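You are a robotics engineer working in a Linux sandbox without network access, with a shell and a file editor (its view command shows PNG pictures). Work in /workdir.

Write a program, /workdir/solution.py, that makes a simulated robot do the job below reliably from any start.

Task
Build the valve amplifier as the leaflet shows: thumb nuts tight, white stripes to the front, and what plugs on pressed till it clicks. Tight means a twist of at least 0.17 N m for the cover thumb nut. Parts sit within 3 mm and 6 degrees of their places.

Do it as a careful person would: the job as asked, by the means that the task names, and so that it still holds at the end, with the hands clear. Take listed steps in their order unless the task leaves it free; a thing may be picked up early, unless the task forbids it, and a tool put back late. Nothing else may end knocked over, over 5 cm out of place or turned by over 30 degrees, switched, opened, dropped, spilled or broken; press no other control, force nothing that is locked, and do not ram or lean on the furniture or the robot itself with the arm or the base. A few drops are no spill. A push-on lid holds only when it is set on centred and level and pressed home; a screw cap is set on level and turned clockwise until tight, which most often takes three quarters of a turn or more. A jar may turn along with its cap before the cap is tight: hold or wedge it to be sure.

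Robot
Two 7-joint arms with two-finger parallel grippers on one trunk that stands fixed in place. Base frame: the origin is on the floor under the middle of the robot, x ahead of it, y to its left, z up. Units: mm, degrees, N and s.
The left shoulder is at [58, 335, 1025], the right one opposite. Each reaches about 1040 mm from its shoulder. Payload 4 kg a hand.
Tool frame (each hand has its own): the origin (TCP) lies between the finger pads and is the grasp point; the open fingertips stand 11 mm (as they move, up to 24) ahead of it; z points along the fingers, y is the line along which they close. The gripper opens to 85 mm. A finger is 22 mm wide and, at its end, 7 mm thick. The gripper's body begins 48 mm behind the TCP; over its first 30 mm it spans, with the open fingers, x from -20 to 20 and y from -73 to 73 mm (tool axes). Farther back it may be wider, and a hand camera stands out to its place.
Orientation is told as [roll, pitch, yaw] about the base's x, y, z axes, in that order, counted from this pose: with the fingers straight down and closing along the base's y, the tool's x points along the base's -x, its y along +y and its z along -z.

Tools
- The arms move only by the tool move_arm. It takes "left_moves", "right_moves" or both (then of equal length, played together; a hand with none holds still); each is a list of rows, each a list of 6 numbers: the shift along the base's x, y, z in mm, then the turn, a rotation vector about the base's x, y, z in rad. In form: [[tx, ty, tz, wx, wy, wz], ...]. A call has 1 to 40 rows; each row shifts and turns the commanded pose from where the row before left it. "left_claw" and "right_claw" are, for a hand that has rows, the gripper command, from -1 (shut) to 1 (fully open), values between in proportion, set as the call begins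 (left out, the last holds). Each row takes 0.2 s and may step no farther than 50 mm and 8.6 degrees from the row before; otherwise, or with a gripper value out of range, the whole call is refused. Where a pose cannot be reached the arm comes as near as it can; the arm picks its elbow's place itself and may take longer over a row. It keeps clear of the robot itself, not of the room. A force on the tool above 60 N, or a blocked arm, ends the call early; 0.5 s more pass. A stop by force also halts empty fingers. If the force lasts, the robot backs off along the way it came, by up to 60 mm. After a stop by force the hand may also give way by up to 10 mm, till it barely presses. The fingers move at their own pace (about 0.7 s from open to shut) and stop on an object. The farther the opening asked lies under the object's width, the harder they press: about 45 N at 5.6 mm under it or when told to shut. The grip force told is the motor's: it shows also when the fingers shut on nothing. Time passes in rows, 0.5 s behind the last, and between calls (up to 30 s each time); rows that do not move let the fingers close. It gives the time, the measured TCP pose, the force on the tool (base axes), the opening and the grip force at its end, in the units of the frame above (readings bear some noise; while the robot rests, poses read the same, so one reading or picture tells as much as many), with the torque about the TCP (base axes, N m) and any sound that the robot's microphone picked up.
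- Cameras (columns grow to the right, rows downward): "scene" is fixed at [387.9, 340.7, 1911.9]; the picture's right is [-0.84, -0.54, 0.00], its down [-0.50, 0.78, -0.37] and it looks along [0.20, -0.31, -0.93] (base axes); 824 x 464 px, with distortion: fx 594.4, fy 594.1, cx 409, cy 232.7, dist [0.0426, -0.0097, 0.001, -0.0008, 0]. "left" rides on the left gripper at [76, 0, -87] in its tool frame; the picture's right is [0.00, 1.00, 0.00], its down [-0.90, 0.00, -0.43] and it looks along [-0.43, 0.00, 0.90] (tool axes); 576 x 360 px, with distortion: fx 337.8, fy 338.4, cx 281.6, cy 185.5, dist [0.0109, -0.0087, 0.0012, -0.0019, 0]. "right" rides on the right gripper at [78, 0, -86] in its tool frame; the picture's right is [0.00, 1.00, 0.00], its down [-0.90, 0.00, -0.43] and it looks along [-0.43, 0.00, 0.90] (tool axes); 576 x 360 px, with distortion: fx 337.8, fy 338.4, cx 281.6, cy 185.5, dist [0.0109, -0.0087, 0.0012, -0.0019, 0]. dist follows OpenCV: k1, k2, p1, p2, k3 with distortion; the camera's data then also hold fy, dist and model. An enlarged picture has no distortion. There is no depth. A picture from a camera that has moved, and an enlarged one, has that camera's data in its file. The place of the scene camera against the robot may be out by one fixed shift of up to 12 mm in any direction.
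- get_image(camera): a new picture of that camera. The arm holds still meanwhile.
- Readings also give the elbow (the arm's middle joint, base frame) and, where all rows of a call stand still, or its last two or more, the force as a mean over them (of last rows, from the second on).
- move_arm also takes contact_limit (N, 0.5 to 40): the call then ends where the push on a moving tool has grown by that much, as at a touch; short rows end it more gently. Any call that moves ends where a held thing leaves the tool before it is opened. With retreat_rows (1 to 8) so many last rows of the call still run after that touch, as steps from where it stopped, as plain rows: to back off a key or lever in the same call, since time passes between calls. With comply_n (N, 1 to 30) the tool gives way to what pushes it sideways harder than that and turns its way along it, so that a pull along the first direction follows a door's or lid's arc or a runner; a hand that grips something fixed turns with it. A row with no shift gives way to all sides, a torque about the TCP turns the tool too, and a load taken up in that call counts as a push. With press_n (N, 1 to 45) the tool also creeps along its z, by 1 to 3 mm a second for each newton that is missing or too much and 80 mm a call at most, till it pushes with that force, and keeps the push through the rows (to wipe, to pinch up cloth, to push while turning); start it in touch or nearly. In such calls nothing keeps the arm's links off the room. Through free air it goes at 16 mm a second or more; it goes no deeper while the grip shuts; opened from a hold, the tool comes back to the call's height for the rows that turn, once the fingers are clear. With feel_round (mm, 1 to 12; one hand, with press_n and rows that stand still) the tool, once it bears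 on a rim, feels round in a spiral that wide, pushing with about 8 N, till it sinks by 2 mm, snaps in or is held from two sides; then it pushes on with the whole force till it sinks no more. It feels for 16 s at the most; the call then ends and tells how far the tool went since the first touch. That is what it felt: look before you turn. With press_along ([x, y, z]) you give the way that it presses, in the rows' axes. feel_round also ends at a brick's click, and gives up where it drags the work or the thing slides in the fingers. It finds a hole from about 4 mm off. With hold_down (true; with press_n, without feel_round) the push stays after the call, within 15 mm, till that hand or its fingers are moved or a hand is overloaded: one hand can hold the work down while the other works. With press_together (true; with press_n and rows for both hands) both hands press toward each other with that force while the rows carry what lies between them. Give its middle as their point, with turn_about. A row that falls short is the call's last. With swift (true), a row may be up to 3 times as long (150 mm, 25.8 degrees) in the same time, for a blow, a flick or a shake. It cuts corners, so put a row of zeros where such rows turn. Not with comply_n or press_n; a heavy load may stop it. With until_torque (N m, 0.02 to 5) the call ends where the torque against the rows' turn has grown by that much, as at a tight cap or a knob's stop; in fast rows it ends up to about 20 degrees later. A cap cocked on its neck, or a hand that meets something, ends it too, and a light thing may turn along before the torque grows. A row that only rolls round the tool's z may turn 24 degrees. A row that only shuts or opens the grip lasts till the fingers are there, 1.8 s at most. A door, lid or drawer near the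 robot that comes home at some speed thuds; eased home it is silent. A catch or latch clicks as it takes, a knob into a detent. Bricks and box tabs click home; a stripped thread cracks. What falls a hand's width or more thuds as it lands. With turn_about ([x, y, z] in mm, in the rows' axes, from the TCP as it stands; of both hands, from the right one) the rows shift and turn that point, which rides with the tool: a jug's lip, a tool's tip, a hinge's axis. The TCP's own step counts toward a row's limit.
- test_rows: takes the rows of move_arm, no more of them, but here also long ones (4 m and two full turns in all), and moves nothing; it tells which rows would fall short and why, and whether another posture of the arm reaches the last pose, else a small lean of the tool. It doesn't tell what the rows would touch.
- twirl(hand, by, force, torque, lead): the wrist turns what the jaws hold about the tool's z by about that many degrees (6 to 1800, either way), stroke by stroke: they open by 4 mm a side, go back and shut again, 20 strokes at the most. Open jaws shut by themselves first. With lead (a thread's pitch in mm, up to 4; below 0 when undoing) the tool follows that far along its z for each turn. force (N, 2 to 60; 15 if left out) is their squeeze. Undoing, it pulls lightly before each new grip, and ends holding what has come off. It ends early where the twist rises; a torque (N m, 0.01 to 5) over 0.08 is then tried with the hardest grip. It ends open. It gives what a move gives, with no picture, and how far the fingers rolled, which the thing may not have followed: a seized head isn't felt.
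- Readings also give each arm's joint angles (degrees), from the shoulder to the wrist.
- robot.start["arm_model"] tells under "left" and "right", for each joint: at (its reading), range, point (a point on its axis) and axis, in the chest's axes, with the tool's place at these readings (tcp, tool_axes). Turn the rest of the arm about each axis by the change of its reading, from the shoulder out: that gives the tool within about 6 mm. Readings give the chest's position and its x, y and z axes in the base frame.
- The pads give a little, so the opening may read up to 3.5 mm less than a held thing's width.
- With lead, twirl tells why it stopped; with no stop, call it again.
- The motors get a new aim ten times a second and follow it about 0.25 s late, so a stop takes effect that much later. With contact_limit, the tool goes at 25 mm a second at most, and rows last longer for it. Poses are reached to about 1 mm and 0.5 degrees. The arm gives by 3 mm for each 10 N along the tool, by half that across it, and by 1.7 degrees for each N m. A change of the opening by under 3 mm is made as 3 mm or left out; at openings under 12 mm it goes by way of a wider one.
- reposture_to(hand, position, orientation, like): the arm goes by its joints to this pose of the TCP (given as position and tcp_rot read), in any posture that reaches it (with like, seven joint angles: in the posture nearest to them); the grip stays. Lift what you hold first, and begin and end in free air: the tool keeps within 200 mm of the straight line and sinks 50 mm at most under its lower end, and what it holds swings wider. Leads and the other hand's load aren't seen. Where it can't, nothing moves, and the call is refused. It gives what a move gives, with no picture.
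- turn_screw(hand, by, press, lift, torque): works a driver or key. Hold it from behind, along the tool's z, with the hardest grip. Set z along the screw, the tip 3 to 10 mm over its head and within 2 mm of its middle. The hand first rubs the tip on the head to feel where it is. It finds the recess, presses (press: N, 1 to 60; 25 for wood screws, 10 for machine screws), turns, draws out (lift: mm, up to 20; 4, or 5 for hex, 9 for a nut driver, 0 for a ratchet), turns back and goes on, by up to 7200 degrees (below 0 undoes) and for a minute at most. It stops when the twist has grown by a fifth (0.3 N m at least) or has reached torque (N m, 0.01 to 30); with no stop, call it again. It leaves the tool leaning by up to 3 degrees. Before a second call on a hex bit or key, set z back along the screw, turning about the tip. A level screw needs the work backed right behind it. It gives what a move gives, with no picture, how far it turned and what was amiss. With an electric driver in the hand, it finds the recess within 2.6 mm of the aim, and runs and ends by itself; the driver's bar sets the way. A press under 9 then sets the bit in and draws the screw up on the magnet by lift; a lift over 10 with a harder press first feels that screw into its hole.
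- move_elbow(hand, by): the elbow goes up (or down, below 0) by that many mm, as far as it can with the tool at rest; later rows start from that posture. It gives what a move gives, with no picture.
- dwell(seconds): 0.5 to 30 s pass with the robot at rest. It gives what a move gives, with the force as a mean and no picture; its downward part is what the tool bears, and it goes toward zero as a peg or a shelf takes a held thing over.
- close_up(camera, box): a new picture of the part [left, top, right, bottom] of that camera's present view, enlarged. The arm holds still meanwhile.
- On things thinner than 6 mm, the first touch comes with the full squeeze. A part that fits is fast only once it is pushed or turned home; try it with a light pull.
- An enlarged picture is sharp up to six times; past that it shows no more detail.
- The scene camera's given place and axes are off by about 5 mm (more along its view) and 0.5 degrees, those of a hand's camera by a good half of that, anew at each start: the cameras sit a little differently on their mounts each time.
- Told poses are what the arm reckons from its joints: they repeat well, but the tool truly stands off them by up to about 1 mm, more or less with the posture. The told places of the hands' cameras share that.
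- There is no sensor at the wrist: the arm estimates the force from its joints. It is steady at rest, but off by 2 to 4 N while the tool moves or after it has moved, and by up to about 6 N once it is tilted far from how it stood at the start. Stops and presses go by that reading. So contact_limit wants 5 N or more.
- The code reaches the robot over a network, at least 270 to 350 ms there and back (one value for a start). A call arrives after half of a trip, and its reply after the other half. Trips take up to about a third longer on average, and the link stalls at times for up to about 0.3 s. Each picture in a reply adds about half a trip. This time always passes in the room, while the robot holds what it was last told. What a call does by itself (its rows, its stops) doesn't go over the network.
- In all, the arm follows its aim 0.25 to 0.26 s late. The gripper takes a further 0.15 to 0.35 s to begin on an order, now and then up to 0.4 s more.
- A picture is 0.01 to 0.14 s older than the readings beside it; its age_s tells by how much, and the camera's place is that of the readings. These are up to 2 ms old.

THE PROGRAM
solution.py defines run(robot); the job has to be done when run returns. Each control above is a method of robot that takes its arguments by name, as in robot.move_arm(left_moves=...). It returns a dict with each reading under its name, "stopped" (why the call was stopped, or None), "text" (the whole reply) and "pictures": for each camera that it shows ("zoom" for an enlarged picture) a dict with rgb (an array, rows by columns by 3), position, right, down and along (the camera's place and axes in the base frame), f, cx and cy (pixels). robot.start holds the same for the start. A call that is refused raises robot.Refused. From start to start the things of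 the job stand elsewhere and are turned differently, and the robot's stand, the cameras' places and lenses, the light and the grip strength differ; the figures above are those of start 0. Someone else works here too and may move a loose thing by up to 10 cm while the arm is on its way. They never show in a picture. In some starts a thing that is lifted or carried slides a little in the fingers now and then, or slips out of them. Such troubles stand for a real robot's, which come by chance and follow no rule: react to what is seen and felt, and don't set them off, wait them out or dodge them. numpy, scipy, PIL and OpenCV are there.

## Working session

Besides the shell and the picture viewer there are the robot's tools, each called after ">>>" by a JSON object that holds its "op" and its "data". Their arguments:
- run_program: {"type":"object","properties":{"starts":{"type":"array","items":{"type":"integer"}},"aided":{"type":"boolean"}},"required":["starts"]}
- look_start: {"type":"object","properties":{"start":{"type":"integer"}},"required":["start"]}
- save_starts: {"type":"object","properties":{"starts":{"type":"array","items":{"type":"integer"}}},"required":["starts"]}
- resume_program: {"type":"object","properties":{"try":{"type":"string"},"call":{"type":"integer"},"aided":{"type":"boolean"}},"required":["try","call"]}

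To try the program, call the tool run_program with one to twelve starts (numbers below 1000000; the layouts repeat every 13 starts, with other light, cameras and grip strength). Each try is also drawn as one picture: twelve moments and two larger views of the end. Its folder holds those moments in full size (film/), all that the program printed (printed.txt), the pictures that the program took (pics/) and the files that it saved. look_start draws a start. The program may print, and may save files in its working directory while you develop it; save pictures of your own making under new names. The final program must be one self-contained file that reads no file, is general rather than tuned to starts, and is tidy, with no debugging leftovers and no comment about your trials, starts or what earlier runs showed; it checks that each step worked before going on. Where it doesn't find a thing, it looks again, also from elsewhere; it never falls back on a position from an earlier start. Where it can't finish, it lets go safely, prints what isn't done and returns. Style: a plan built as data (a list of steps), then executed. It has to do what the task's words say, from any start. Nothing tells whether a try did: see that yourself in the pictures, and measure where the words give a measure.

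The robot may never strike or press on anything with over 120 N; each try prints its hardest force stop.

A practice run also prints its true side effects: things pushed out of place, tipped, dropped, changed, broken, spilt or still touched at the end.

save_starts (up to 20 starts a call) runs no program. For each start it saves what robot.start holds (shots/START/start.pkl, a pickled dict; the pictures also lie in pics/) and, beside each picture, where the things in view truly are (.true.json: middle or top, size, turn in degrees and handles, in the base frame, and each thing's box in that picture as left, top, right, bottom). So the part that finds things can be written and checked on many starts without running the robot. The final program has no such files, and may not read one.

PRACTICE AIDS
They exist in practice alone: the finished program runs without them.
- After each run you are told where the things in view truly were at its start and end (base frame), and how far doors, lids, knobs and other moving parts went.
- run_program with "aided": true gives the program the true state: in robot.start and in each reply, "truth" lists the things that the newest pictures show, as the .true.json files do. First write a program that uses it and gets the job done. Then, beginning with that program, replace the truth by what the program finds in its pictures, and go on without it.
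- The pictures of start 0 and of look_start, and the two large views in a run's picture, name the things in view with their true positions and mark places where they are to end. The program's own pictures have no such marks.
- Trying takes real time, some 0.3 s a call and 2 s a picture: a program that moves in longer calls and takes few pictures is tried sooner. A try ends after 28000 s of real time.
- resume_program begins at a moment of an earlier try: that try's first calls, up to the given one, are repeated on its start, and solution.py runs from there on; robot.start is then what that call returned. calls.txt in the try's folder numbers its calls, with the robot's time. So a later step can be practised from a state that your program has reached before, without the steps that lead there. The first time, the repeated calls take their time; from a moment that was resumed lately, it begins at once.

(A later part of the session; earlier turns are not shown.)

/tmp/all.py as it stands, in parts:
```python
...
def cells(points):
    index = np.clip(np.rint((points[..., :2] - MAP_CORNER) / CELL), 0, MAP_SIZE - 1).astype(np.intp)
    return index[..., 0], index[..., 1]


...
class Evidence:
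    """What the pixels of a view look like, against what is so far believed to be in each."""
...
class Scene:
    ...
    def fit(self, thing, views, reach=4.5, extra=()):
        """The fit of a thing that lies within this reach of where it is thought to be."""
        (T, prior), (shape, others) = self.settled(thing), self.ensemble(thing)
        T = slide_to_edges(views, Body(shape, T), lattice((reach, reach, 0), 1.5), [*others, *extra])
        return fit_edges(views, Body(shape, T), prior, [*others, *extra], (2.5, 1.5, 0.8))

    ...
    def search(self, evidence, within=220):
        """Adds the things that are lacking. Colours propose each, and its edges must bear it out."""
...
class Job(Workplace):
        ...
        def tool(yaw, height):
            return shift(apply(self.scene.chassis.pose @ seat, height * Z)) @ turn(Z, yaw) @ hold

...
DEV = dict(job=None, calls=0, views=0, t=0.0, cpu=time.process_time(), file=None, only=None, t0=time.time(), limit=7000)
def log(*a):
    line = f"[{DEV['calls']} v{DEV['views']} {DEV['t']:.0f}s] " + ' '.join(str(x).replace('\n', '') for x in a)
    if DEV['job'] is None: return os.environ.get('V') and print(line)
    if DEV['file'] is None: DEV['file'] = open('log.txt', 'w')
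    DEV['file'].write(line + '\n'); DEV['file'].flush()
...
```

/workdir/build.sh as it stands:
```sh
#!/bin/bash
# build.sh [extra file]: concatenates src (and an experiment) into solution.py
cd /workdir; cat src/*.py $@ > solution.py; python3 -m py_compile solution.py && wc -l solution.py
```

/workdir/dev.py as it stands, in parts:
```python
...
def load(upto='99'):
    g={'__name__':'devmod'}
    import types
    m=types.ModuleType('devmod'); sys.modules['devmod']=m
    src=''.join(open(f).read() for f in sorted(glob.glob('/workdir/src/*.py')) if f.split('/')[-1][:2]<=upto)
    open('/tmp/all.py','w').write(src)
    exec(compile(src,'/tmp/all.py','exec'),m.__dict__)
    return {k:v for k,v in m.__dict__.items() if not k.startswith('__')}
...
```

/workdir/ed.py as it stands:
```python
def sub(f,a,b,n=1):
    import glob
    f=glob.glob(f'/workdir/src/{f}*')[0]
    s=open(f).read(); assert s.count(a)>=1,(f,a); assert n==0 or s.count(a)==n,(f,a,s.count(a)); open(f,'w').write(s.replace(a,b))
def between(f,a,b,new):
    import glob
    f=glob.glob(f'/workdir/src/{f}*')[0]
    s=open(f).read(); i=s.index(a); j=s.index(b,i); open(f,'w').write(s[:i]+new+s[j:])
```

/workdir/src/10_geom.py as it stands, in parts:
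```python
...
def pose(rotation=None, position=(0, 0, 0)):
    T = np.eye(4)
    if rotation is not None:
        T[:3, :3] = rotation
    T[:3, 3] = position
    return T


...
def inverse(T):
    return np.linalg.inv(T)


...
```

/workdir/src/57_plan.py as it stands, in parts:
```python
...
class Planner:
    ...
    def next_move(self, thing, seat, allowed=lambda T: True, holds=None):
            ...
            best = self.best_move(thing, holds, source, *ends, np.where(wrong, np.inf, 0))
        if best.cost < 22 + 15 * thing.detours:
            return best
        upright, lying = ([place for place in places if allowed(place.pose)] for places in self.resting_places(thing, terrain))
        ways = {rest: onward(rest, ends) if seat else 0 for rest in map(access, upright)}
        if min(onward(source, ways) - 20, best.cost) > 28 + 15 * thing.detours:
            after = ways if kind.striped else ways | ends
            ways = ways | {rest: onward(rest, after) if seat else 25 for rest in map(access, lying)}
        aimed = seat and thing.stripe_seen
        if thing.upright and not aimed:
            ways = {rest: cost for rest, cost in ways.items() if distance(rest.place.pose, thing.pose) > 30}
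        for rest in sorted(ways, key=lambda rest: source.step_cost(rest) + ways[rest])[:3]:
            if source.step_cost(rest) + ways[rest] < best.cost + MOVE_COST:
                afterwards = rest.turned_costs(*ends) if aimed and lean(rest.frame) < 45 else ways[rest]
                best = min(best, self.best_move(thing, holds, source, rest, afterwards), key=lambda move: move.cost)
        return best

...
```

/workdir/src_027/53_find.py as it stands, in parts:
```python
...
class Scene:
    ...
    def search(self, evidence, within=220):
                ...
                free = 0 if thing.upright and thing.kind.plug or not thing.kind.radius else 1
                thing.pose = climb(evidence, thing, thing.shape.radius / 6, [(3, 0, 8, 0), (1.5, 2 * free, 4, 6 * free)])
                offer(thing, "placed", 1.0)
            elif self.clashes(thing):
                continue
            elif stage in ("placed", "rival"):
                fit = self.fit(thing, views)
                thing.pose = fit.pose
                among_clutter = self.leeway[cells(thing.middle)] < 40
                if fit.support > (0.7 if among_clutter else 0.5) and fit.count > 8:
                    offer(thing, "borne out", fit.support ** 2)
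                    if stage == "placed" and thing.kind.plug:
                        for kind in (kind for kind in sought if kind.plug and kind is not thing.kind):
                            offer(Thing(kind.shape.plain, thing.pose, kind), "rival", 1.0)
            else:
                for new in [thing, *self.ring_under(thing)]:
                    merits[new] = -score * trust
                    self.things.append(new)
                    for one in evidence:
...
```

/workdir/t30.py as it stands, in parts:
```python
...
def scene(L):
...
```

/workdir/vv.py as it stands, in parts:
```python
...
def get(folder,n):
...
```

```bash
cd /workdir; awk -F'[][ ]' '$2>=138 && $2<=190' runs/027_start149/log.txt | grep -vE "review False|chassis 0|witness" | cut -c1-180 | head -64
```

```text
[138 v34 327s]     mv l 6 {'swift': True, 'orque': 0.55} at [760.4 102.9 889.8] err [ 0.  -1.   0.5] 0.3 F [-0.9 -1.1 -0.2] Mz 0.2 w 24.1 q [ -9  68 -56  46  27  64  53] 
[139 v34 328s]     mv l 1 {'_claw': -0.06} at [760.1 103.2 889.8] err [-0.3 -0.7  0.5] 0.3 F [-1.3 -0.7 -0.3] Mz 0.35 w 40.0 q [ -9  68 -56  46  27  64  53] 
[139 v34 328s] stroke 125 0.2 -0.15
[140 v34 332s]     mv l 6 {'swift': True} at [759.   93.8 890.8] err [ 0.6 -0.3  0.5] 0.2 F [ 0.6  0.6 -1.3] Mz 0.14 w 40.0 q [ 40  70  47  30 -15  80 -73] 
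[141 v34 334s]     mv l 1 {'_claw': -1.0} at [758.7  93.6 891.1] err [ 0.3 -0.5  0.8] 0.2 F [-0.6  1.1 -1.3] Mz 0.12 w 25.2 q [ 40  70  47  30 -15  80 -73] 
[142 v34 338s]     mv l 6 {'swift': True, 'orque': 0.55} at [760.6 101.7 890.5] err [ 0.2 -2.2  1.2] 0.4 F [ 2.3 -2.6 -2. ] Mz 0.36 w 24.1 q [-10  69 -59  46  30  64  52] 
[143 v34 339s]     mv l 1 {'_claw': -0.06} at [760.2 103.3 889.4] err [-0.2 -0.6  0.1] 0.1 F [-0.4 -0.7 -1.4] Mz 0.21 w 40.0 q [-10  69 -59  46  30  64  52] 
[143 v34 339s] stroke 125 0.36 0.15
[144 v34 343s]     mv l 6 {'swift': True} at [759.   92.9 891. ] err [ 0.6 -1.2  0.7] 0.2 F [-1.9  0.2 -1.3] Mz -0.09 w 40.0 q [ 40  70  47  30 -15  80 -73] 
[145 v34 344s]     mv l 1 {'_claw': -1.0} at [758.4  93.5 890.8] err [-0.  -0.6  0.5] 0.3 F [-4.1  1.8 -0.2] Mz -0.06 w 25.2 q [ 40  69  47  30 -14  80 -73] 
[146 v34 348s]     mv l 6 {'swift': True, 'orque': 0.55} at [760.6 102.3 890.3] err [ 0.2 -1.6  1. ] 0.3 F [ 2.  -2.3 -1.6] Mz 0.25 w 24.1 q [-10  69 -58  46  29  65  52] 
[147 v34 349s]     mv l 1 {'_claw': -0.06} at [760.1 103.1 889.2] err [-0.3 -0.8 -0.1] 0.4 F [ 0.4 -1.1 -1.4] Mz 0.21 w 40.0 q [-10  69 -58  46  29  64  52] 
[147 v34 349s] stroke 125 0.25 0.04
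[148 v34 353s]     mv l 6 {'swift': True} at [758.6  93.1 890.9] err [ 0.2 -1.   0.6] 0.3 F [-0.3  1.1 -0.4] Mz 0.12 w 40.0 q [ 40  68  41  31  -9  78 -75] 
[149 v34 354s]     mv l 1 {'_claw': -1.0} at [758.5  93.6 891.3] err [ 0.1 -0.5  1. ] 0.4 F [-1.7  1.2  0.6] Mz 0.15 w 25.2 q [ 39  68  41  31  -9  78 -74] 
[150 v34 358s]     mv l 6 {'swift': True, 'orque': 0.55} at [760.4 102.8 890.8] err [ 0.  -1.1  1.5] 0.3 F [ 0.2 -0.2  0.6] Mz 0.32 w 25.2 q [-10  69 -61  46  32  65  51] 
[151 v34 360s]     mv l 1 {'_claw': -0.06} at [760.2 102.7 889.5] err [-0.2 -1.2  0.2] 0.2 F [ 0.  -0.3  0. ] Mz 0.35 w 40.0 q [-10  69 -61  46  32  65  51] 
[151 v34 360s] stroke 125 0.32 -0.03
[152 v34 363s]     mv l 6 {'swift': True} at [759.   93.1 891.3] err [ 0.6 -1.   1. ] 0.4 F [-1.6  1.4 -0.2] Mz -0.1 w 40.0 q [ 40  69  44  31 -12  78 -74] 
[153 v34 365s]     mv l 1 {'_claw': -1.0} at [758.2  93.4 890.9] err [-0.2 -0.7  0.6] 0.2 F [-3.3  1.4  0.7] Mz -0.01 w 25.9 q [ 40  69  44  31 -12  79 -74] 
[154 v34 368s]   call move_arm {'swift': True, 'until_torque': 0.55} stopped in row 3 (left hand): the torque grew by the amount asked; the commanded pose is now the measured one [
[154 v34 368s]     mv l 6 {'swift': True, 'orque': 0.55} at [757.8  97.9 890.9] err [-2.6 -6.   1.6] 69.8 F [-1.1  2.   1.3] Mz 0.17 w 24.1 q [ 25  48   6  71   8  33 -24] 
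[155 v34 369s]     mv l 3 {} at [757.7  98.3 890.9] err [ 1.3 -1.   1.6] 1.1 F [ 1.1 -2.   2.4] Mz 0.66 w 24.1 q [ 23  47   3  72   8  31 -19] 
[156 v34 371s]     mv l 1 {'_claw': -0.06} at [756.6  99.9 889.5] err [0.2 0.6 0.2] 0.4 F [-1.1  0.3 -0.1] Mz 0.15 w 40.0 q [ 22  47   3  72   8  32 -18] 
[156 v34 371s] stroke 60 0.66 0.51
[157 v34 373s]     mv l 3 {'swift': True} at [758.9  94.2 890. ] err [ 0.5  0.1 -0.3] 0.7 F [-0.8 -0.3 -1.5] Mz 0.15 w 40.0 q [ 39  69  39  30  -7  79 -76] 
[158 v34 375s]     mv l 1 {'_claw': -1.0} at [758.9  94.3 890.2] err [ 0.5  0.2 -0.1] 0.5 F [-2.6 -0.5 -0.3] Mz 0.13 w 25.6 q [ 39  69  39  30  -7  79 -76] 
[159 v34 377s]   call move_arm {'swift': False, 'until_torque': 0.55} stopped in row 6 (left hand): the torque grew by the amount asked; the commanded pose is now the measured one 
[159 v34 377s]     mv l 12 {'swift': False, 'orque': 0.55} at [758.5  95.6 890.2] err [ 2.1 -2.3  0.9] 28.5 F [-1.7 -0.7  1.3] Mz -0.05 w 24.1 q [ 42  60  36  50  -5  59 -60] 
[160 v34 378s]     mv l 3 {} at [758.4  96.  890.1] err [1.3 0.3 0.8] 1.6 F [ 4.3 -1.  -0.5] Mz 0.43 w 24.5 q [ 42  58  34  54  -4  55 -56] 
[161 v34 380s]     mv l 1 {'_claw': -0.06} at [758.4  96.1 889.9] err [1.3 0.4 0.6] 1.5 F [-0.3  0.6 -0.8] Mz 0.01 w 40.0 q [ 42  58  34  54  -4  55 -56] 
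[161 v34 380s] stroke 21 0.43 0.42
[162 v34 381s]     mv l 2 {} at [757.5  95.7 929.6] err [0.4 0.  0.3] 1.0 F [-0.5  0.  -1.2] Mz 0.11 w 40.0 q [ 41  56  34  51  -4  60 -54] 
[162 v34 381s] PRINT done: tighten thumb nut 1
[162 v34 381s] == done; next: put on thumb nut 2 cpu 74 real 987
[162 v34 381s] plan thumb nut [ 689.2 -304.   767.2] 0 right 6.5 margin 9.0 w 25 tilts 20 20 to [ 761.6 -137.5  860.4] 0 True
[163 v34 387s]     mv l 16 {} at [ 390.5  421.2 1170.6] err [0.5 1.2 0.6] 0.6 F [-1.1 -0.2 -0.6] Mz 0.18 w 40.0 q [  4   0  60 100 -43  93 -72] 
[164 v34 391s]     mv r 12 {'_claw': -0.04} at [ 687.  -310.9  820.1] err [-0.1 -1.1  0.7] 0.3 F [-0.3  0.9 -0.8] Mz -0.09 w 41.0 q [-10  53  -5  70 -20  55 -91] 
[165 v35 391s] review True thumb nut 0 [ 689.2 -304.   767.2] [1.5 2.9 0.2] 0.58 45 4.7 3.7
[165 v35 391s] searched [('thumb nut', array([ 691., -301.,  767.]), 0)]
[166 v35 394s]     mv r 1 {} at [ 688.  -307.3  819.2] err [-0.6 -0.3 -1.4] 0.2 F [-0.6  1.2 -1.7] Mz -0.05 w 41.0 q [-10  53  -5  70 -20  54 -91] 
[167 v35 396s]     mv r 4 {'limit': 9} at [ 686.9 -307.1  788. ] err [-1.7 -0.1 -1.7] 0.2 F [-1.6  0.5 -0.6] Mz 0.0 w 41.0 q [-10  55  -5  71 -20  51 -89] 
[168 v36 396s] at grasp 0.65 67 4.8 [-0.3  0.1  0.7  0.5  0.  -0. ] hand off [1.  0.7 1.6]
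[169 v36 398s]     mv r 1 {'limit': 9} at [ 688.  -307.2  789.6] err [-0.3 -0.2 -0.7] 0.1 F [-1.3  0.6 -1.8] Mz -0.06 w 41.0 q [-10  55  -5  71 -20  51 -89] 
[170 v36 399s]     mv r 1 {'_claw': -1.0} at [ 688.1 -307.   790.3] err [-0.2  0.   0. ] 0.1 F [-1.2  0.7 -1.3] Mz -0.06 w 25.9 q [-10  55  -5  71 -20  51 -89] 
[171 v36 401s]   call move_arm {} stopped in row 2 (right hand): the held thing left the tool; the commanded pose is now the measured one [] [-0.8, 0.0, -1.7] 0.0 []
[171 v36 401s]     mv r 2 {} at [ 687.9 -306.8  811.8] err [-0.4  0.2 -0.5] 0.1 F [-0.8  0.  -1.7] Mz 0.05 w 0.0 q [-10  53  -4  70 -20  54 -90] 
[171 v36 401s] 
[171 v36 401s] PRINT   the thumb nut did not come up
[173 v36 404s]     mv r 1 {'_claw': -0.06} at [ 687.8 -306.8  811.7] err [0. 0. 0.] 0.0 F [-0.8  0.  -1.7] Mz 0.05 w 40.0 q [-10  53  -5  70 -20  54 -90] 
[173 v36 404s] plan thumb nut [ 690.3 -301.   768.1] 1 right 5.2 margin 9.0 w 25 tilts 21 20 to [ 761.6 -137.5  860.4] 0 True
[174 v36 408s]     mv r 5 {'_claw': -0.04} at [ 691.4 -306.4  818.6] err [-0.1  0.9  0.3] 0.2 F [-2.   1.  -2.1] Mz -0.08 w 40.0 q [-11  61  -9  52 -12  74 -69] 
[175 v37 408s] review True thumb nut 0 [ 690.3 -301.   768.1] [-0.9 -0.9 -0.8] 0.49 38 4.8 4.0
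[175 v37 408s] plan thumb nut [ 689.3 -301.8  767.4] 0 right 5.5 margin 9.0 w 25 tilts 20 20 to [ 761.6 -137.5  860.4] 0 True
[176 v37 411s]     mv r 1 {'_claw': -0.04} at [ 690.7 -307.6  819.7] err [0.2 0.4 0.1] 0.1 F [-2.2  1.8 -2.2] Mz -0.09 w 40.0 q [-10  61  -9  52 -12  74 -69] 
[177 v38 411s] review True thumb nut 0 [ 689.3 -301.8  767.4] [-0.2  0.1 -0. ] 0.51 38 4.8 4.8
[178 v38 413s]     mv r 1 {} at [ 689.7 -308.2  819.8] err [-0.6 -0.3 -0.1] 0.1 F [-1.8  1.8 -1.7] Mz -0.02 w 40.0 q [-11  61  -9  52 -12  73 -69] 
[179 v38 415s]     mv r 4 {'limit': 9} at [ 689.7 -308.   788.5] err [-0.6 -0.1 -1.1] 0.1 F [-0.7  1.1 -0.6] Mz 0.13 w 40.0 q [-11  63  -9  54 -12  70 -68] 
[180 v39 415s] at grasp 0.65 67 4.7 [ 0.   0.5  0.9  0.5  0.3 -0. ] hand off [0.8 0.1 0.7]
[181 v39 418s]     mv r 1 {'_claw': -1.0} at [ 689.9 -308.1  789.2] err [-0.6 -0.  -0.2] 0.1 F [-0.9  1.1 -0.4] Mz 0.14 w 25.6 q [-11  63  -9  54 -12  70 -68] 
[182 v39 420s]     mv r 2 {} at [ 689.3 -307.8  811.1] err [-1.2  0.3 -0.3] 0.1 F [-1.2  0.9 -2.4] Mz 0.0 w 25.6 q [-10  61  -8  53 -12  72 -69] 
[183 v39 422s]     mv r 6 {} at [ 757.8 -143.3  921.5] err [-0.4 -0.  -0.6] 0.4 F [-0.7  0.7 -1.3] Mz 0.14 w 25.6 q [   9   55    3   44  -19   70 -123] 
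[185 v41 422s] held 2 0.51 82 4.25 [[-0.   0.1 -0.4] [ 0.1 -0.2  0. ]] 0.49 72 4.22 [[-4.2 -0.   1. ] [-0.   7.6  0. ]]
[185 v41 422s] line up [-0.5 -0.2 32.1] 0.4 0.57
```

```bash
cd /workdir; awk -F'[][ ]' '$2>=556 && $2<=586' runs/027_start149/log.txt | grep -vE "review False|chassis 0|  mv " | cut -c1-200 | head -34
```

```text
[556 v157 1137s] stripe 4 0.49 -0.08 0.0
[556 v157 1137s] check power valve False 0.81 73 [0.8 0.  1.1] 1.1 0.0
[558 v158 1141s] stripe 170 0.46 0.0 -0.0
[558 v158 1141s] check power valve True 0.75 83 [-0.1 -0.1  0.3] 0.7 0.0
[558 v158 1141s] PRINT done: put on power valve 3
[558 v158 1141s] == done; next: put on power valve 4 cpu 178 real 2564
[558 v158 1141s] plan power valve [760.  290.4 775.6] 89 left 42.2 margin 5.0 w 31 tilts 39 52 to [574.5 335.  775.2] 0 False
[560 v159 1157s] review True power valve 93 [760.  290.4 775.6] [-0.1  0.9  0.1] 0.88 58 2.9 2.9
[563 v160 1162s] at grasp 0.62 54 1.7 [ 0.4 -0.5  0.8 -0.  -0.   0.1] hand off [1.5 1.4 0.1]
[568 v161 1172s] holder 0.84 51 [-0.2  0.2 -0. ]
[569 v162 1172s] witness 0.8 110 [-1.   1.6  1.7]
[569 v162 1172s] held 2 0.72 69 2.63 [[ 0.2 -0.5  1.4] [ 0.2  1.1 -0. ]] 0.48 64 2.62 [[ -7.    0.5 -12.4] [ -0.5  -7.6  -0.3]]
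[569 v162 1172s] line up [-0.2 -0.1 59.6] 0.3 0.33
[569 v162 1172s] 
[569 v162 1172s] PRINT   the power valve sits badly between the fingers
[573 v163 1179s] holder 0.87 54 [-0.7 -0.1 -0.1]
[574 v164 1179s] witness 0.82 112 [-1.2  1.7  1.7]
[574 v164 1179s] held 2 0.79 88 3.14 [[ 0.4 -0.   0.8] [ 0.2  0.9 -0. ]] 0.62 73 2.7 [[ 2.2 -0.   1.5] [ 0.1 -1.4  0. ]]
[574 v164 1179s] line up [ 0.1  0.4 57.2] 0.7 0.55
[576 v165 1184s] holder 0.59 27 [-0.2 -0.1  0. ]
[577 v166 1184s] witness 0.76 77 [-0.9  1.5  1.5]
[577 v166 1184s] held 2 0.87 98 3.42 [[ 0.2  0.2  1. ] [ 0.2  0.8 -0. ]] 0.67 80 3.57 [[ 0.1  0.5 -3.6] [ 0.2  2.3 -0.1]]
[577 v166 1184s] line up [ 0.7  0.8 16.3] 0.5 1.18
[579 v167 1187s] holder 0.57 27 [ 0.1 -0.8 -0. ]
[580 v168 1187s] witness 0.81 87 [-1.1  1.8  1.8]
[580 v168 1187s] held 2 0.83 93 3.51 [[0.2 0.1 0.5] [0.2 0.6 0. ]] 0.67 89 3.68 [[-4.2  0.4 -7.9] [-0.  -5.4 -0. ]]
[580 v168 1187s] line up [ 0.4  0.8 16.9] 0.5 0.96
[582 v168 1194s]   call move_arm {'contact_limit': 7} stopped in row 10 (left hand): the force on the tool changed by as much as was asked; the commanded pose now l [] [-0.4, 1.0, -1.0] 31.0 []
[582 v168 1194s] lowered 1.7
[584 v168 1197s] plan power valve [734.3 334.3 807.9] 0 left 3.6 margin 9.0 w 29 tilts 30 30 to [ 687.6 -141.6  822.8] 0 True
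[586 v169 1202s] review True power valve 0 [734.3 334.3 807.9] [0.1 0.6 0. ] 0.68 106 3.3 3.3
[586 v169 1202s] stripe 176 0.48 0.15 0.0
[586 v169 1202s] plan power valve [734.4 334.9 807.9] 0 left 4.1 margin 9.0 w 29 tilts 30 30 to [ 687.6 -141.6  822.8] 0 True
```

```bash
cd /workdir; awk -F'[][ ]' '$2>=221 && $2<=545' runs/027_start164/log.txt | grep -E "searched \[\(|review True|PRINT" | cut -c1-140 | head -70
```

```text
[221 v50 569s] PRINT   the fuse carrier has slipped
[228 v52 581s] searched [('fuse carrier', array([ 527., -270.,  770.]), 90)]
[231 v53 595s] review True fuse carrier 90 [ 527.3 -270.1  770.5] [1.  4.5 0. ] 0.39 32 -1.5 -0.9
[233 v54 597s] searched [('fuse carrier', array([ 525., -197.,  771.]), 90)]
[235 v55 606s] review True fuse carrier 90 [ 524.7 -196.7  770.5] [ 1.6  3.2 -0. ] 0.36 25 0.3 0.5
[239 v57 614s] searched [('fuse carrier', array([ 525., -235.,  779.]), 0)]
[241 v58 622s] review True fuse carrier 0 [ 525.4 -235.1  778.5] [ 1.2 -1.6  0. ] 0.34 16 -2.4 -2.7
[243 v59 625s] searched [('fuse carrier', array([ 519., -189.,  771.]), 90)]
[245 v60 637s] review True fuse carrier 90 [ 518.8 -189.2  770.5] [ 6.7  7.2 -0. ] 0.26 21 1.9 0.8
[258 v67 686s] searched [('fuse carrier', array([537., 197., 771.]), 90)]
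[262 v68 722s] review True fuse carrier 90 [537.1 196.5 770.5] [ 5.7  6.1 -0. ] 0.27 19 -1.8 -0.2
[272 v73 755s] searched [('fuse carrier', array([ 528., -263.,  771.]), 90)]
[275 v74 786s] review True fuse carrier 90 [ 528.3 -263.4  770.5] [-1.   2.7 -0. ] 0.31 22 2.0 1.3
[277 v75 790s] searched [('fuse carrier', array([ 516., -225.,  779.]), 0)]
[279 v76 798s] review True fuse carrier 0 [ 516.1 -224.9  778.5] [ 9.2 -6.9 -0. ] 0.26 13 1.4 0.6
[281 v77 802s] searched [('fuse carrier', array([ 523., -184.,  771.]), 90)]
[281 v77 802s] PRINT   the fuse carrier could not be made out
[284 v78 814s] review True fuse carrier 90 [ 523.4 -184.3  770.5] [ 2.3  3.1 -0. ] 0.23 17 2.5 2.1
[284 v78 814s] searched [('fuse carrier', array([ 533., -195.,  771.]), 90)]
[288 v79 844s] review True fuse carrier 90 [ 533.1 -194.9  770.6] [-7.  -8.5 -0. ] 0.31 22 2.2 0.3
[288 v79 844s] searched [('fuse carrier', array([ 512., -174.,  771.]), 90)]
[293 v80 872s] review True fuse carrier 90 [ 512.  -174.1  770.5] [ 5.5 -9.8 -0. ] 0.28 18 1.1 -1.8
[295 v81 876s] searched [('fuse carrier', array([ 519., -172.,  779.]), 0)]
[297 v82 883s] review True fuse carrier 0 [ 519.4 -172.1  778.5] [2.3 9.9 0. ] 0.19 10 -2.6 -2.8
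[310 v89 928s] searched [('fuse carrier', array([538., 284., 771.]), 90)]
[314 v90 968s] review True fuse carrier 90 [537.9 283.5 770.5] [4.9 7.7 0. ] 0.19 14 -2.4 -1.7
[316 v91 972s] searched [('fuse carrier', array([522., 213., 779.]), 0)]
[319 v92 988s] review True fuse carrier 0 [522.  213.3 778.5] [-0.8 -8.2 -0. ] 0.22 7 -1.7 -1.7
[328 v97 1016s] searched [('fuse carrier', array([ 531., -242.,  779.]), 0)]
[331 v98 1040s] review True fuse carrier 0 [ 531.2 -241.8  778.5] [4.3 5.7 0. ] 0.19 10 -3.0 -2.5
[333 v99 1044s] searched [('fuse carrier', array([ 522., -259.,  779.]), 0)]
[333 v99 1044s] PRINT   the fuse carrier could not be made out
[336 v100 1056s] review True fuse carrier 0 [ 521.6 -259.1  778.5] [-10.   -2.2   0. ] 0.22 12 -1.6 -2.0
[338 v101 1059s] searched [('fuse carrier', array([ 524., -200.,  771.]), 90)]
[340 v102 1069s] review True fuse carrier 89 [ 523.6 -200.4  770.5] [ 3.2  7.  -0. ] 0.39 28 -0.1 0.6
[353 v109 1117s] searched [('fuse carrier', array([546., 205., 822.]), 83)]
[357 v110 1154s] review True fuse carrier 84 [545.8 205.1 821.7] [ 2.9 -6.   0.3] 0.21 7 -3.4 -3.5
[359 v111 1159s] searched [('fuse carrier', array([531., 195., 771.]), 90)]
[361 v112 1166s] review True fuse carrier 90 [531.  194.6 770.5] [-8.6  5.4  0. ] 0.24 16 2.7 1.7
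[363 v113 1169s] searched [('fuse carrier', array([517., 198., 779.]), 0)]
[365 v114 1175s] review True fuse carrier 0 [516.5 197.5 778.5] [ 1.  -6.6  0. ] 0.23 7 -2.2 -2.4
[372 v117 1200s] searched [('fuse carrier', array([524., 378., 771.]), 90)]
[374 v118 1216s] review True fuse carrier 90 [524.1 377.7 770.5] [ 0.8 -3.1  0. ] 0.32 22 1.0 1.3
[376 v119 1220s] searched [('fuse carrier', array([523., 270., 771.]), 90)]
[378 v120 1229s] review True fuse carrier 90 [522.8 269.5 770.5] [ 0.2 -7.8 -0. ] 0.32 25 -0.0 0.0
[387 v125 1258s] searched [('fuse carrier', array([ 526., -267.,  771.]), 90)]
[387 v125 1258s] PRINT   the fuse carrier could not be made out
[391 v126 1290s] review True fuse carrier 90 [ 526.3 -266.8  770.5] [-0.   2.4 -0. ] 0.26 20 2.4 2.3
[393 v127 1293s] searched [('fuse carrier', array([ 525., -197.,  771.]), 90)]
[395 v128 1306s] review True fuse carrier 90 [ 524.6 -197.   770.5] [2.3 4.  0. ] 0.25 21 0.7 0.4
[397 v129 1310s] searched [('fuse carrier', array([ 524., -267.,  771.]), 90)]
[399 v130 1320s] review True fuse carrier 90 [ 524.3 -266.7  770.5] [3.2 1.  0. ] 0.29 20 2.0 2.4
[401 v131 1324s] searched [('fuse carrier', array([ 516., -226.,  779.]), 0)]
[403 v132 1332s] review True fuse carrier 0 [ 515.6 -225.7  778.5] [ 0.2 -6.5 -0. ] 0.17 9 2.0 1.6
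[405 v133 1337s] searched [('fuse carrier', array([ 524., -184.,  771.]), 90)]
[407 v134 1346s] review True fuse carrier 90 [ 524.3 -184.   770.5] [ 1.9  2.6 -0. ] 0.25 18 2.6 2.5
[409 v135 1349s] searched [('fuse carrier', array([ 525., -341.,  771.]), 90)]
[411 v136 1360s] review True fuse carrier 90 [ 524.8 -341.3  770.5] [0.4 1.2 0. ] 0.35 25 -0.8 -0.7
[415 v138 1367s] searched [('fuse carrier', array([ 526., -252.,  779.]), 0)]
[417 v139 1378s] review True fuse carrier 0 [ 525.5 -252.1  778.5] [ 7.9  0.6 -0. ] 0.24 9 0.4 -1.8
[419 v140 1380s] searched [('fuse carrier', array([ 515., -223.,  779.]), 0)]
[419 v140 1380s] PRINT   the fuse carrier could not be made out
[422 v141 1390s] review True fuse carrier 0 [ 515.3 -222.9  778.5] [ 8.2 -0.7 -0. ] 0.09 4 -2.4 -2.4
[435 v148 1438s] searched [('fuse carrier', array([538., 244., 771.]), 90)]
[439 v149 1479s] review True fuse carrier 90 [537.8 243.6 770.5] [ 5.2  7.7 -0. ] 0.21 13 -2.3 -1.8
[449 v154 1514s] searched [('fuse carrier', array([ 526., -267.,  771.]), 90)]
[452 v155 1542s] review True fuse carrier 90 [ 526.4 -267.5  770.5] [1.8 4.  0. ] 0.33 28 -1.4 -0.7
[454 v156 1545s] searched [('fuse carrier', array([ 520., -187.,  771.]), 90)]
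[456 v157 1554s] review True fuse carrier 90 [ 520.1 -187.2  770.5] [ 7.2  7.4 -0. ] 0.28 17 1.6 0.1
[458 v158 1558s] searched [('fuse carrier', array([ 525., -266.,  771.]), 90)]
```

```bash
cd /workdir; sed -n 1,40p vv.py | cut -c1-220; cat > e10.py <<'E'
from ed import *
sub('57', "        aimed = seat and thing.stripe_seen\n", "        aimed = seat and kind.striped and thing.read\n")
sub('53', """                among_clutter = self.leeway[cells(thing.middle)] < 40
""", """                among_clutter = self.leeway[cells(thing.middle)] < 40
                log('fit', thing.kind.name, thing.middle, round(fit.support, 2), fit.count, round(-score / thing.kind.least_gain, 1)) if DEV.get('fits') else None  #DEV
""")
E
python3 e10.py; ./build.sh
```

```text
import dev,pickle,sys,cv2,numpy as np
G=dev.load(); globals().update(G)
def get(folder,n):
    d=pickle.load(open(f'{folder}/v/{n}.pkl','rb'))
    v=View.__new__(View); v.rgb=cv2.imdecode(d['jpg'],cv2.IMREAD_COLOR).astype('f4'); v.told=d['told']; v.pose=d['pose']; v.f=d['f']; v.centre=d['centre']
    v.size=np.array(v.rgb.shape[1::-1]); v.softer={}; v.width=d['width']; v.tool=d['tool']
    v.hands=[Body(gripper(round(np.clip(v.width+2,0,85))),d['tool'])]
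    S=thaw(folder,d) if d['chassis'] is not None else None
    held=None
    if d['load']:
        (n_,T,m,read),grasp,w=d['load']; held=Thing(KINDS[n_].shape.plain,d['tool']@inverse(grasp),KINDS[n_],m,read)
    return v,S,held,d
if __name__=='__main__':
    folder=sys.argv[1]; ims=[]
    plain='-p' in sys.argv
    for n in [a for a in sys.argv[2:] if a!='-p']:
        v,S,held,d=get(folder,int(n))
        bodies=[b for b in [S.chassis,*S.things]+([held] if held else []) if v.holds(b)] if S else []
        im=dev.overlay(G,v,[] if plain else bodies,S.bodies()+([held] if held else []) if S else [],S=1 if len(sys.argv)>6 else 1.4,spacing=2)
        cv2.putText(im,n,(5,20),0,0.7,(255,255,0),2); ims.append(im)
    dev.save('vv',ims,2 if len(ims)<5 else 3)
2705 solution.py
```

```bash
cd /workdir; cat > t84.py <<'E'
from vv import *
import os
os.environ['V']='1'; DEV['fits']=True
for folder,ns in (('027_start164',[51,52]),('027_start164',[54]),('027_start164',[56,57]),('027_start164',[59]),('027_start164',[64,65,66,67]),('027_start164',[70,71,72,73])):
    vs=[get('runs/'+folder,n) for n in ns]; S=vs[-1][1]
    S.things=[t for t in S.things if t.kind.name!='fuse carrier']
    print(ns, S.mat.shape.low, S.mat.pose[:3,3]); S.search([Evidence(v[0]) for v in vs])
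print('real')
for folder in ('027_start164','027_start165','027_start166','027_start167','027_start168','027_start149','027_start150'):
    vs=[get('runs/'+folder,n) for n in range(1,9) if os.path.exists(f'runs/{folder}/v/{n}.pkl')]
    S=get('runs/'+folder,11)[1]; st=pickle.load(open(f'runs/{folder}/v/11.pkl','rb'))
    for v,_,_,d in vs:
        told_mount,mount,bal,_,_=st['hands'][d['hand']=='right']; tool=v.told@inverse(told_mount); v.pose=tool@mount; v.rgb=v.rgb*bal
    S.things=[t for t in S.things if t.kind.name!='fuse carrier']
    print(folder); S.search([Evidence(v[0]) for v in vs])
E
OMP_NUM_THREADS=1 python3 t84.py 2>&1 | cut -c1-120 | awk '/fit/{n++; if(n>5)next} !/fit/{n=0} {print}' | head -70
```

```text
[51, 52] [ 468. -366.    0.] [  0.    0.  750.5]
[0 v0 0s] fit fuse carrier [ 529.3 -286.9  770.5] 0.47 35 1.6
[0 v0 0s] fit fuse carrier [ 527.3 -270.   770.5] 0.6 43 1.5
[0 v0 0s] fit fuse carrier [ 530.4 -272.1  778.5] 0.41 32 1.5
[0 v0 0s] fit fuse carrier [ 526.9 -304.6  770.5] 0.53 39 1.5
[0 v0 0s] fit fuse carrier [ 527.1 -249.5  770.5] 0.44 36 1.5
[54] [ 468. -366.    0.] [  0.    0.  750.5]
[0 v0 0s] fit fuse carrier [ 520.8 -262.9  778.5] 0.34 9 2.1
[0 v0 0s] fit fuse carrier [ 520.8 -262.5  778.5] 0.33 8 2.0
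[0 v0 0s] fit fuse carrier [ 526.6 -250.7  770.5] 0.39 30 2.0
[0 v0 0s] fit fuse carrier [ 524.8 -269.3  770.5] 0.36 30 2.0
[0 v0 0s] fit fuse carrier [ 524.9 -278.2  770.5] 0.35 29 1.9
[56, 57] [ 468. -366.    0.] [  0.    0.  750.5]
[0 v0 0s] fit fuse carrier [ 525.  -190.2  770.5] 0.31 54 3.7
[0 v0 0s] fit fuse carrier [ 524.9 -211.2  770.5] 0.38 62 3.7
[0 v0 0s] fit fuse carrier [ 525.  -181.7  770.5] 0.39 66 3.7
[0 v0 0s] fit fuse carrier [ 525.  -181.6  770.5] 0.39 67 3.6
[0 v0 0s] fit fuse carrier [ 527.5 -195.5  778.5] 0.29 36 3.6
[59] [ 468. -366.    0.] [  0.    0.  750.5]
[0 v0 0s] fit fuse carrier [ 527.3 -195.7  770.5] 0.27 19 2.1
[0 v0 0s] fit fuse carrier [ 520.5 -207.7  778.5] 0.4 12 2.1
[0 v0 0s] fit fuse carrier [ 527.6 -184.8  770.5] 0.27 19 2.0
[0 v0 0s] fit fuse carrier [ 520.6 -258.3  778.5] 0.42 13 2.0
[0 v0 0s] fit fuse carrier [ 523.6 -215.3  770.5] 0.33 26 2.0
[64, 65, 66, 67] [ 468. -366.    0.] [  0.    0.  750.5]
[0 v0 0s] fit fuse carrier [ 531.6 -193.   778.5] 0.51 85 3.9
[0 v0 0s] fit fuse carrier [ 527.2 -266.4  770.5] 0.43 96 3.9
[0 v0 0s] fit fuse carrier [ 531.9 -189.8  778.5] 0.46 77 3.8
[0 v0 0s] fit fuse carrier [ 527.5 -182.3  770.5] 0.49 120 3.6
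[0 v0 0s] fit fuse carrier [ 526.7 -205.6  778.5] 0.47 91 3.6
[70, 71, 72, 73] [ 468. -366.    0.] [  0.    0.  750.5]
[0 v0 0s] fit fuse carrier [529.6 221.2 770.5] 0.33 118 5.0
[0 v0 0s] fit fuse carrier [523.3 206.7 770.5] 0.36 123 4.8
[0 v0 0s] fit fuse carrier [529.5 221.5 770.6] 0.34 123 4.7
[0 v0 0s] fit fuse carrier [528.2 215.  778.5] 0.36 91 4.7
[0 v0 0s] fit fuse carrier [528.3 218.9 778.5] 0.32 80 4.9
real
027_start164
[0 v0 0s] fit fuse carrier [ 625.7 -257.   770.5] 0.84 380 11.8
[0 v0 0s] fit fuse carrier [ 637.2 -256.2  770.5] 0.52 217 8.6
[0 v0 0s] fit fuse carrier [ 622.7 -245.7  770.5] 0.59 278 8.4
[0 v0 0s] fit fuse carrier [ 537.  -215.5  770.5] 0.4 112 6.2
[0 v0 0s] fit fuse carrier [ 536.8 -220.5  770.5] 0.43 113 5.7
027_start165
[0 v0 0s] fit fuse carrier [ 616.9 -429.6  757.3] 0.81 115 5.0
[0 v0 0s] fit fuse carrier [ 619.2 -433.1  759.2] 0.41 56 3.7
[0 v0 0s] fit fuse carrier [ 623.8 -423.9  767.6] 0.46 66 3.6
[0 v0 0s] fit fuse carrier [ 630.3 -433.1  758.9] 0.37 50 3.5
027_start166
[0 v0 0s] fit fuse carrier [ 654.3 -379.7  770.6] 0.8 226 7.9
[0 v0 0s] fit fuse carrier [ 654.4 -379.7  770.6] 0.83 234 7.8
[0 v0 0s] fit fuse carrier [ 672.  -389.8  770.6] 0.54 121 5.7
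[0 v0 0s] fit fuse carrier [ 662.  -385.3  778.6] 0.48 103 5.6
[0 v0 0s] fit fuse carrier [ 670.1 -397.1  770.7] 0.52 120 5.5
027_start167
[0 v0 0s] fit fuse carrier [ 605.5 -419.   759.1] 0.76 154 3.8
[0 v0 0s] fit fuse carrier [ 601.9 -437.9  759.1] 0.6 120 3.4
[0 v0 0s] fit fuse carrier [ 603.8 -428.5  767.1] 0.58 110 3.2
[0 v0 0s] fit fuse carrier [ 607.4 -437.2  761.5] 0.55 111 3.1
[0 v0 0s] fit fuse carrier [ 593.1 -429.7  759.1] 0.43 84 3.0
027_start168
[0 v0 0s] fit fuse carrier [ 699.3 -365.2  770.3] 0.9 278 8.7
027_start149
[0 v0 0s] fit fuse carrier [ 575.1 -301.7  769.3] 0.81 300 7.8
027_start150
[0 v0 0s] fit fuse carrier [ 753.6 -338.5  770. ] 0.77 308 9.1
[0 v0 0s] fit fuse carrier [ 764.8 -351.9  769.9] 0.35 111 6.7
[0 v0 0s] fit fuse carrier [ 743.6 -344.6  770. ] 0.51 185 6.5
[0 v0 0s] fit fuse carrier [ 750.5 -346.7  778.1] 0.48 152 6.2
[0 v0 0s] fit fuse carrier [ 751.9 -357.6  770. ] 0.52 157 5.8
```

```bash
cd /workdir; sed -n 184,208p src/53_find.py; cat > t85.py <<'E'
import pickle,glob,numpy as np
np.set_printoptions(precision=0,suppress=True)
for f in sorted(glob.glob('runs/02[1-7]_start*/scene.pkl')):
    a,mb,mp,tb,tp=pickle.load(open(f,'rb'))
    print(f[5:17],int(f.split('start')[1].split('/')[0])%13,np.array(mb[0][0]),np.array(mb[0][1]),round(np.degrees(np.arctan2(mp[1,0],mp[0,0])),1))
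E
python3 t85.py | sort -k2 -n | awk '!s[$1]++' | head -40; OMP_NUM_THREADS=1 python3 vv.py runs/027_start164 3 4 7 8 -p
```

```text
def best_span(coordinates, scores):
    """The stretch of a coordinate over which the scores add up to most, and that sum."""
    order = np.argsort(coordinates)
    sums = np.cumsum(scores[order])
    end = np.argmax(sums - np.minimum.accumulate(sums))
    begin = np.argmin(sums[:end + 1])
    return coordinates[order[[begin, end]]], sums[end] - sums[begin]


def find_mat(evidence, table):
    """The mat as a body, and the map of where bare table or mat shows."""
    (mat, wood), shown = seen_as(evidence, ("mat", "table"), table + MAT_THICKNESS)
    votes = np.sum(shown * (np.maximum(mat, wood) > 2) * np.clip(mat - wood, -2, 1), 0)[::2, ::2]
    places, votes, options = MAP_PLACES[::2, ::2][votes != 0], votes[votes != 0], []
    for yaw in range(-10, 11):
        along = places @ turn(Z, yaw)[:2, :2]
        spans = np.array([[-np.inf, np.inf], np.median(along[votes > 0, 1]) + np.array([-250, 250])])
        for k in (0, 1, 0):
            within = (spans[1 - k, 0] <= along[:, 1 - k]) & (along[:, 1 - k] <= spans[1 - k, 1])
            spans[k], total = best_span(along[within, k], votes[within])
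        options.append((total, yaw, spans))
    _, yaw, spans = max(options, key=lambda option: option[0])
    slab = Shape(boxes=[((*spans[:, 0] - [0, 2], 0), (*spans[:, 1] + [2, 0], MAT_THICKNESS), "bore", "mat")])
    return Body(slab, shift(0, 0, table) @ turn(Z, yaw)), opened(np.any(shown & (wood > np.maximum(mat, 2)), 0), 4)

021_start143 0 [ 536. -470.    0.] [866. 324.  11.] 0.0
021_start144 1 [ 536. -418.    0.] [866. 372.  11.] 0.0
022_start144 1 [ 536. -418.    0.] [866. 372.  11.] 0.0
021_start145 2 [ 536. -418.    0.] [866. 372.  11.] 0.0
021_start146 3 [ 532. -370.    0.] [862. 428.  11.] 0.0
021_start147 4 [ 536. -418.    0.] [862. 376.  11.] 0.0
021_start148 5 [ 536. -418.    0.] [862. 372.  11.] 0.0
021_start149 6 [ 536. -418.    0.] [866. 372.  11.] 0.0
027_start149 6 [ 536. -418.    0.] [866. 372.  11.] 0.0
027_start150 7 [ 536. -418.    0.] [862. 372.  11.] 0.0
022_start151 8 [ 532. -370.    0.] [862. 424.  11.] 0.0
027_start164 8 [ 468. -366.    0.] [862. 424.  11.] 0.0
022_start152 9 [ 536. -418.    0.] [862. 372.  11.] 0.0
026_start152 9 [ 536. -418.    0.] [862. 372.  11.] 0.0
027_start165 9 [ 536. -418.    0.] [866. 372.  11.] 0.0
022_start153 10 [ 536. -418.    0.] [862. 372.  11.] 0.0
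027_start166 10 [ 532. -418.    0.] [862. 372.  11.] 0.0
027_start167 11 [ 532. -414.    0.] [862. 372.  11.] 0.0
027_start168 12 [ 536. -370.    0.] [866. 424.  11.] 0.0
```

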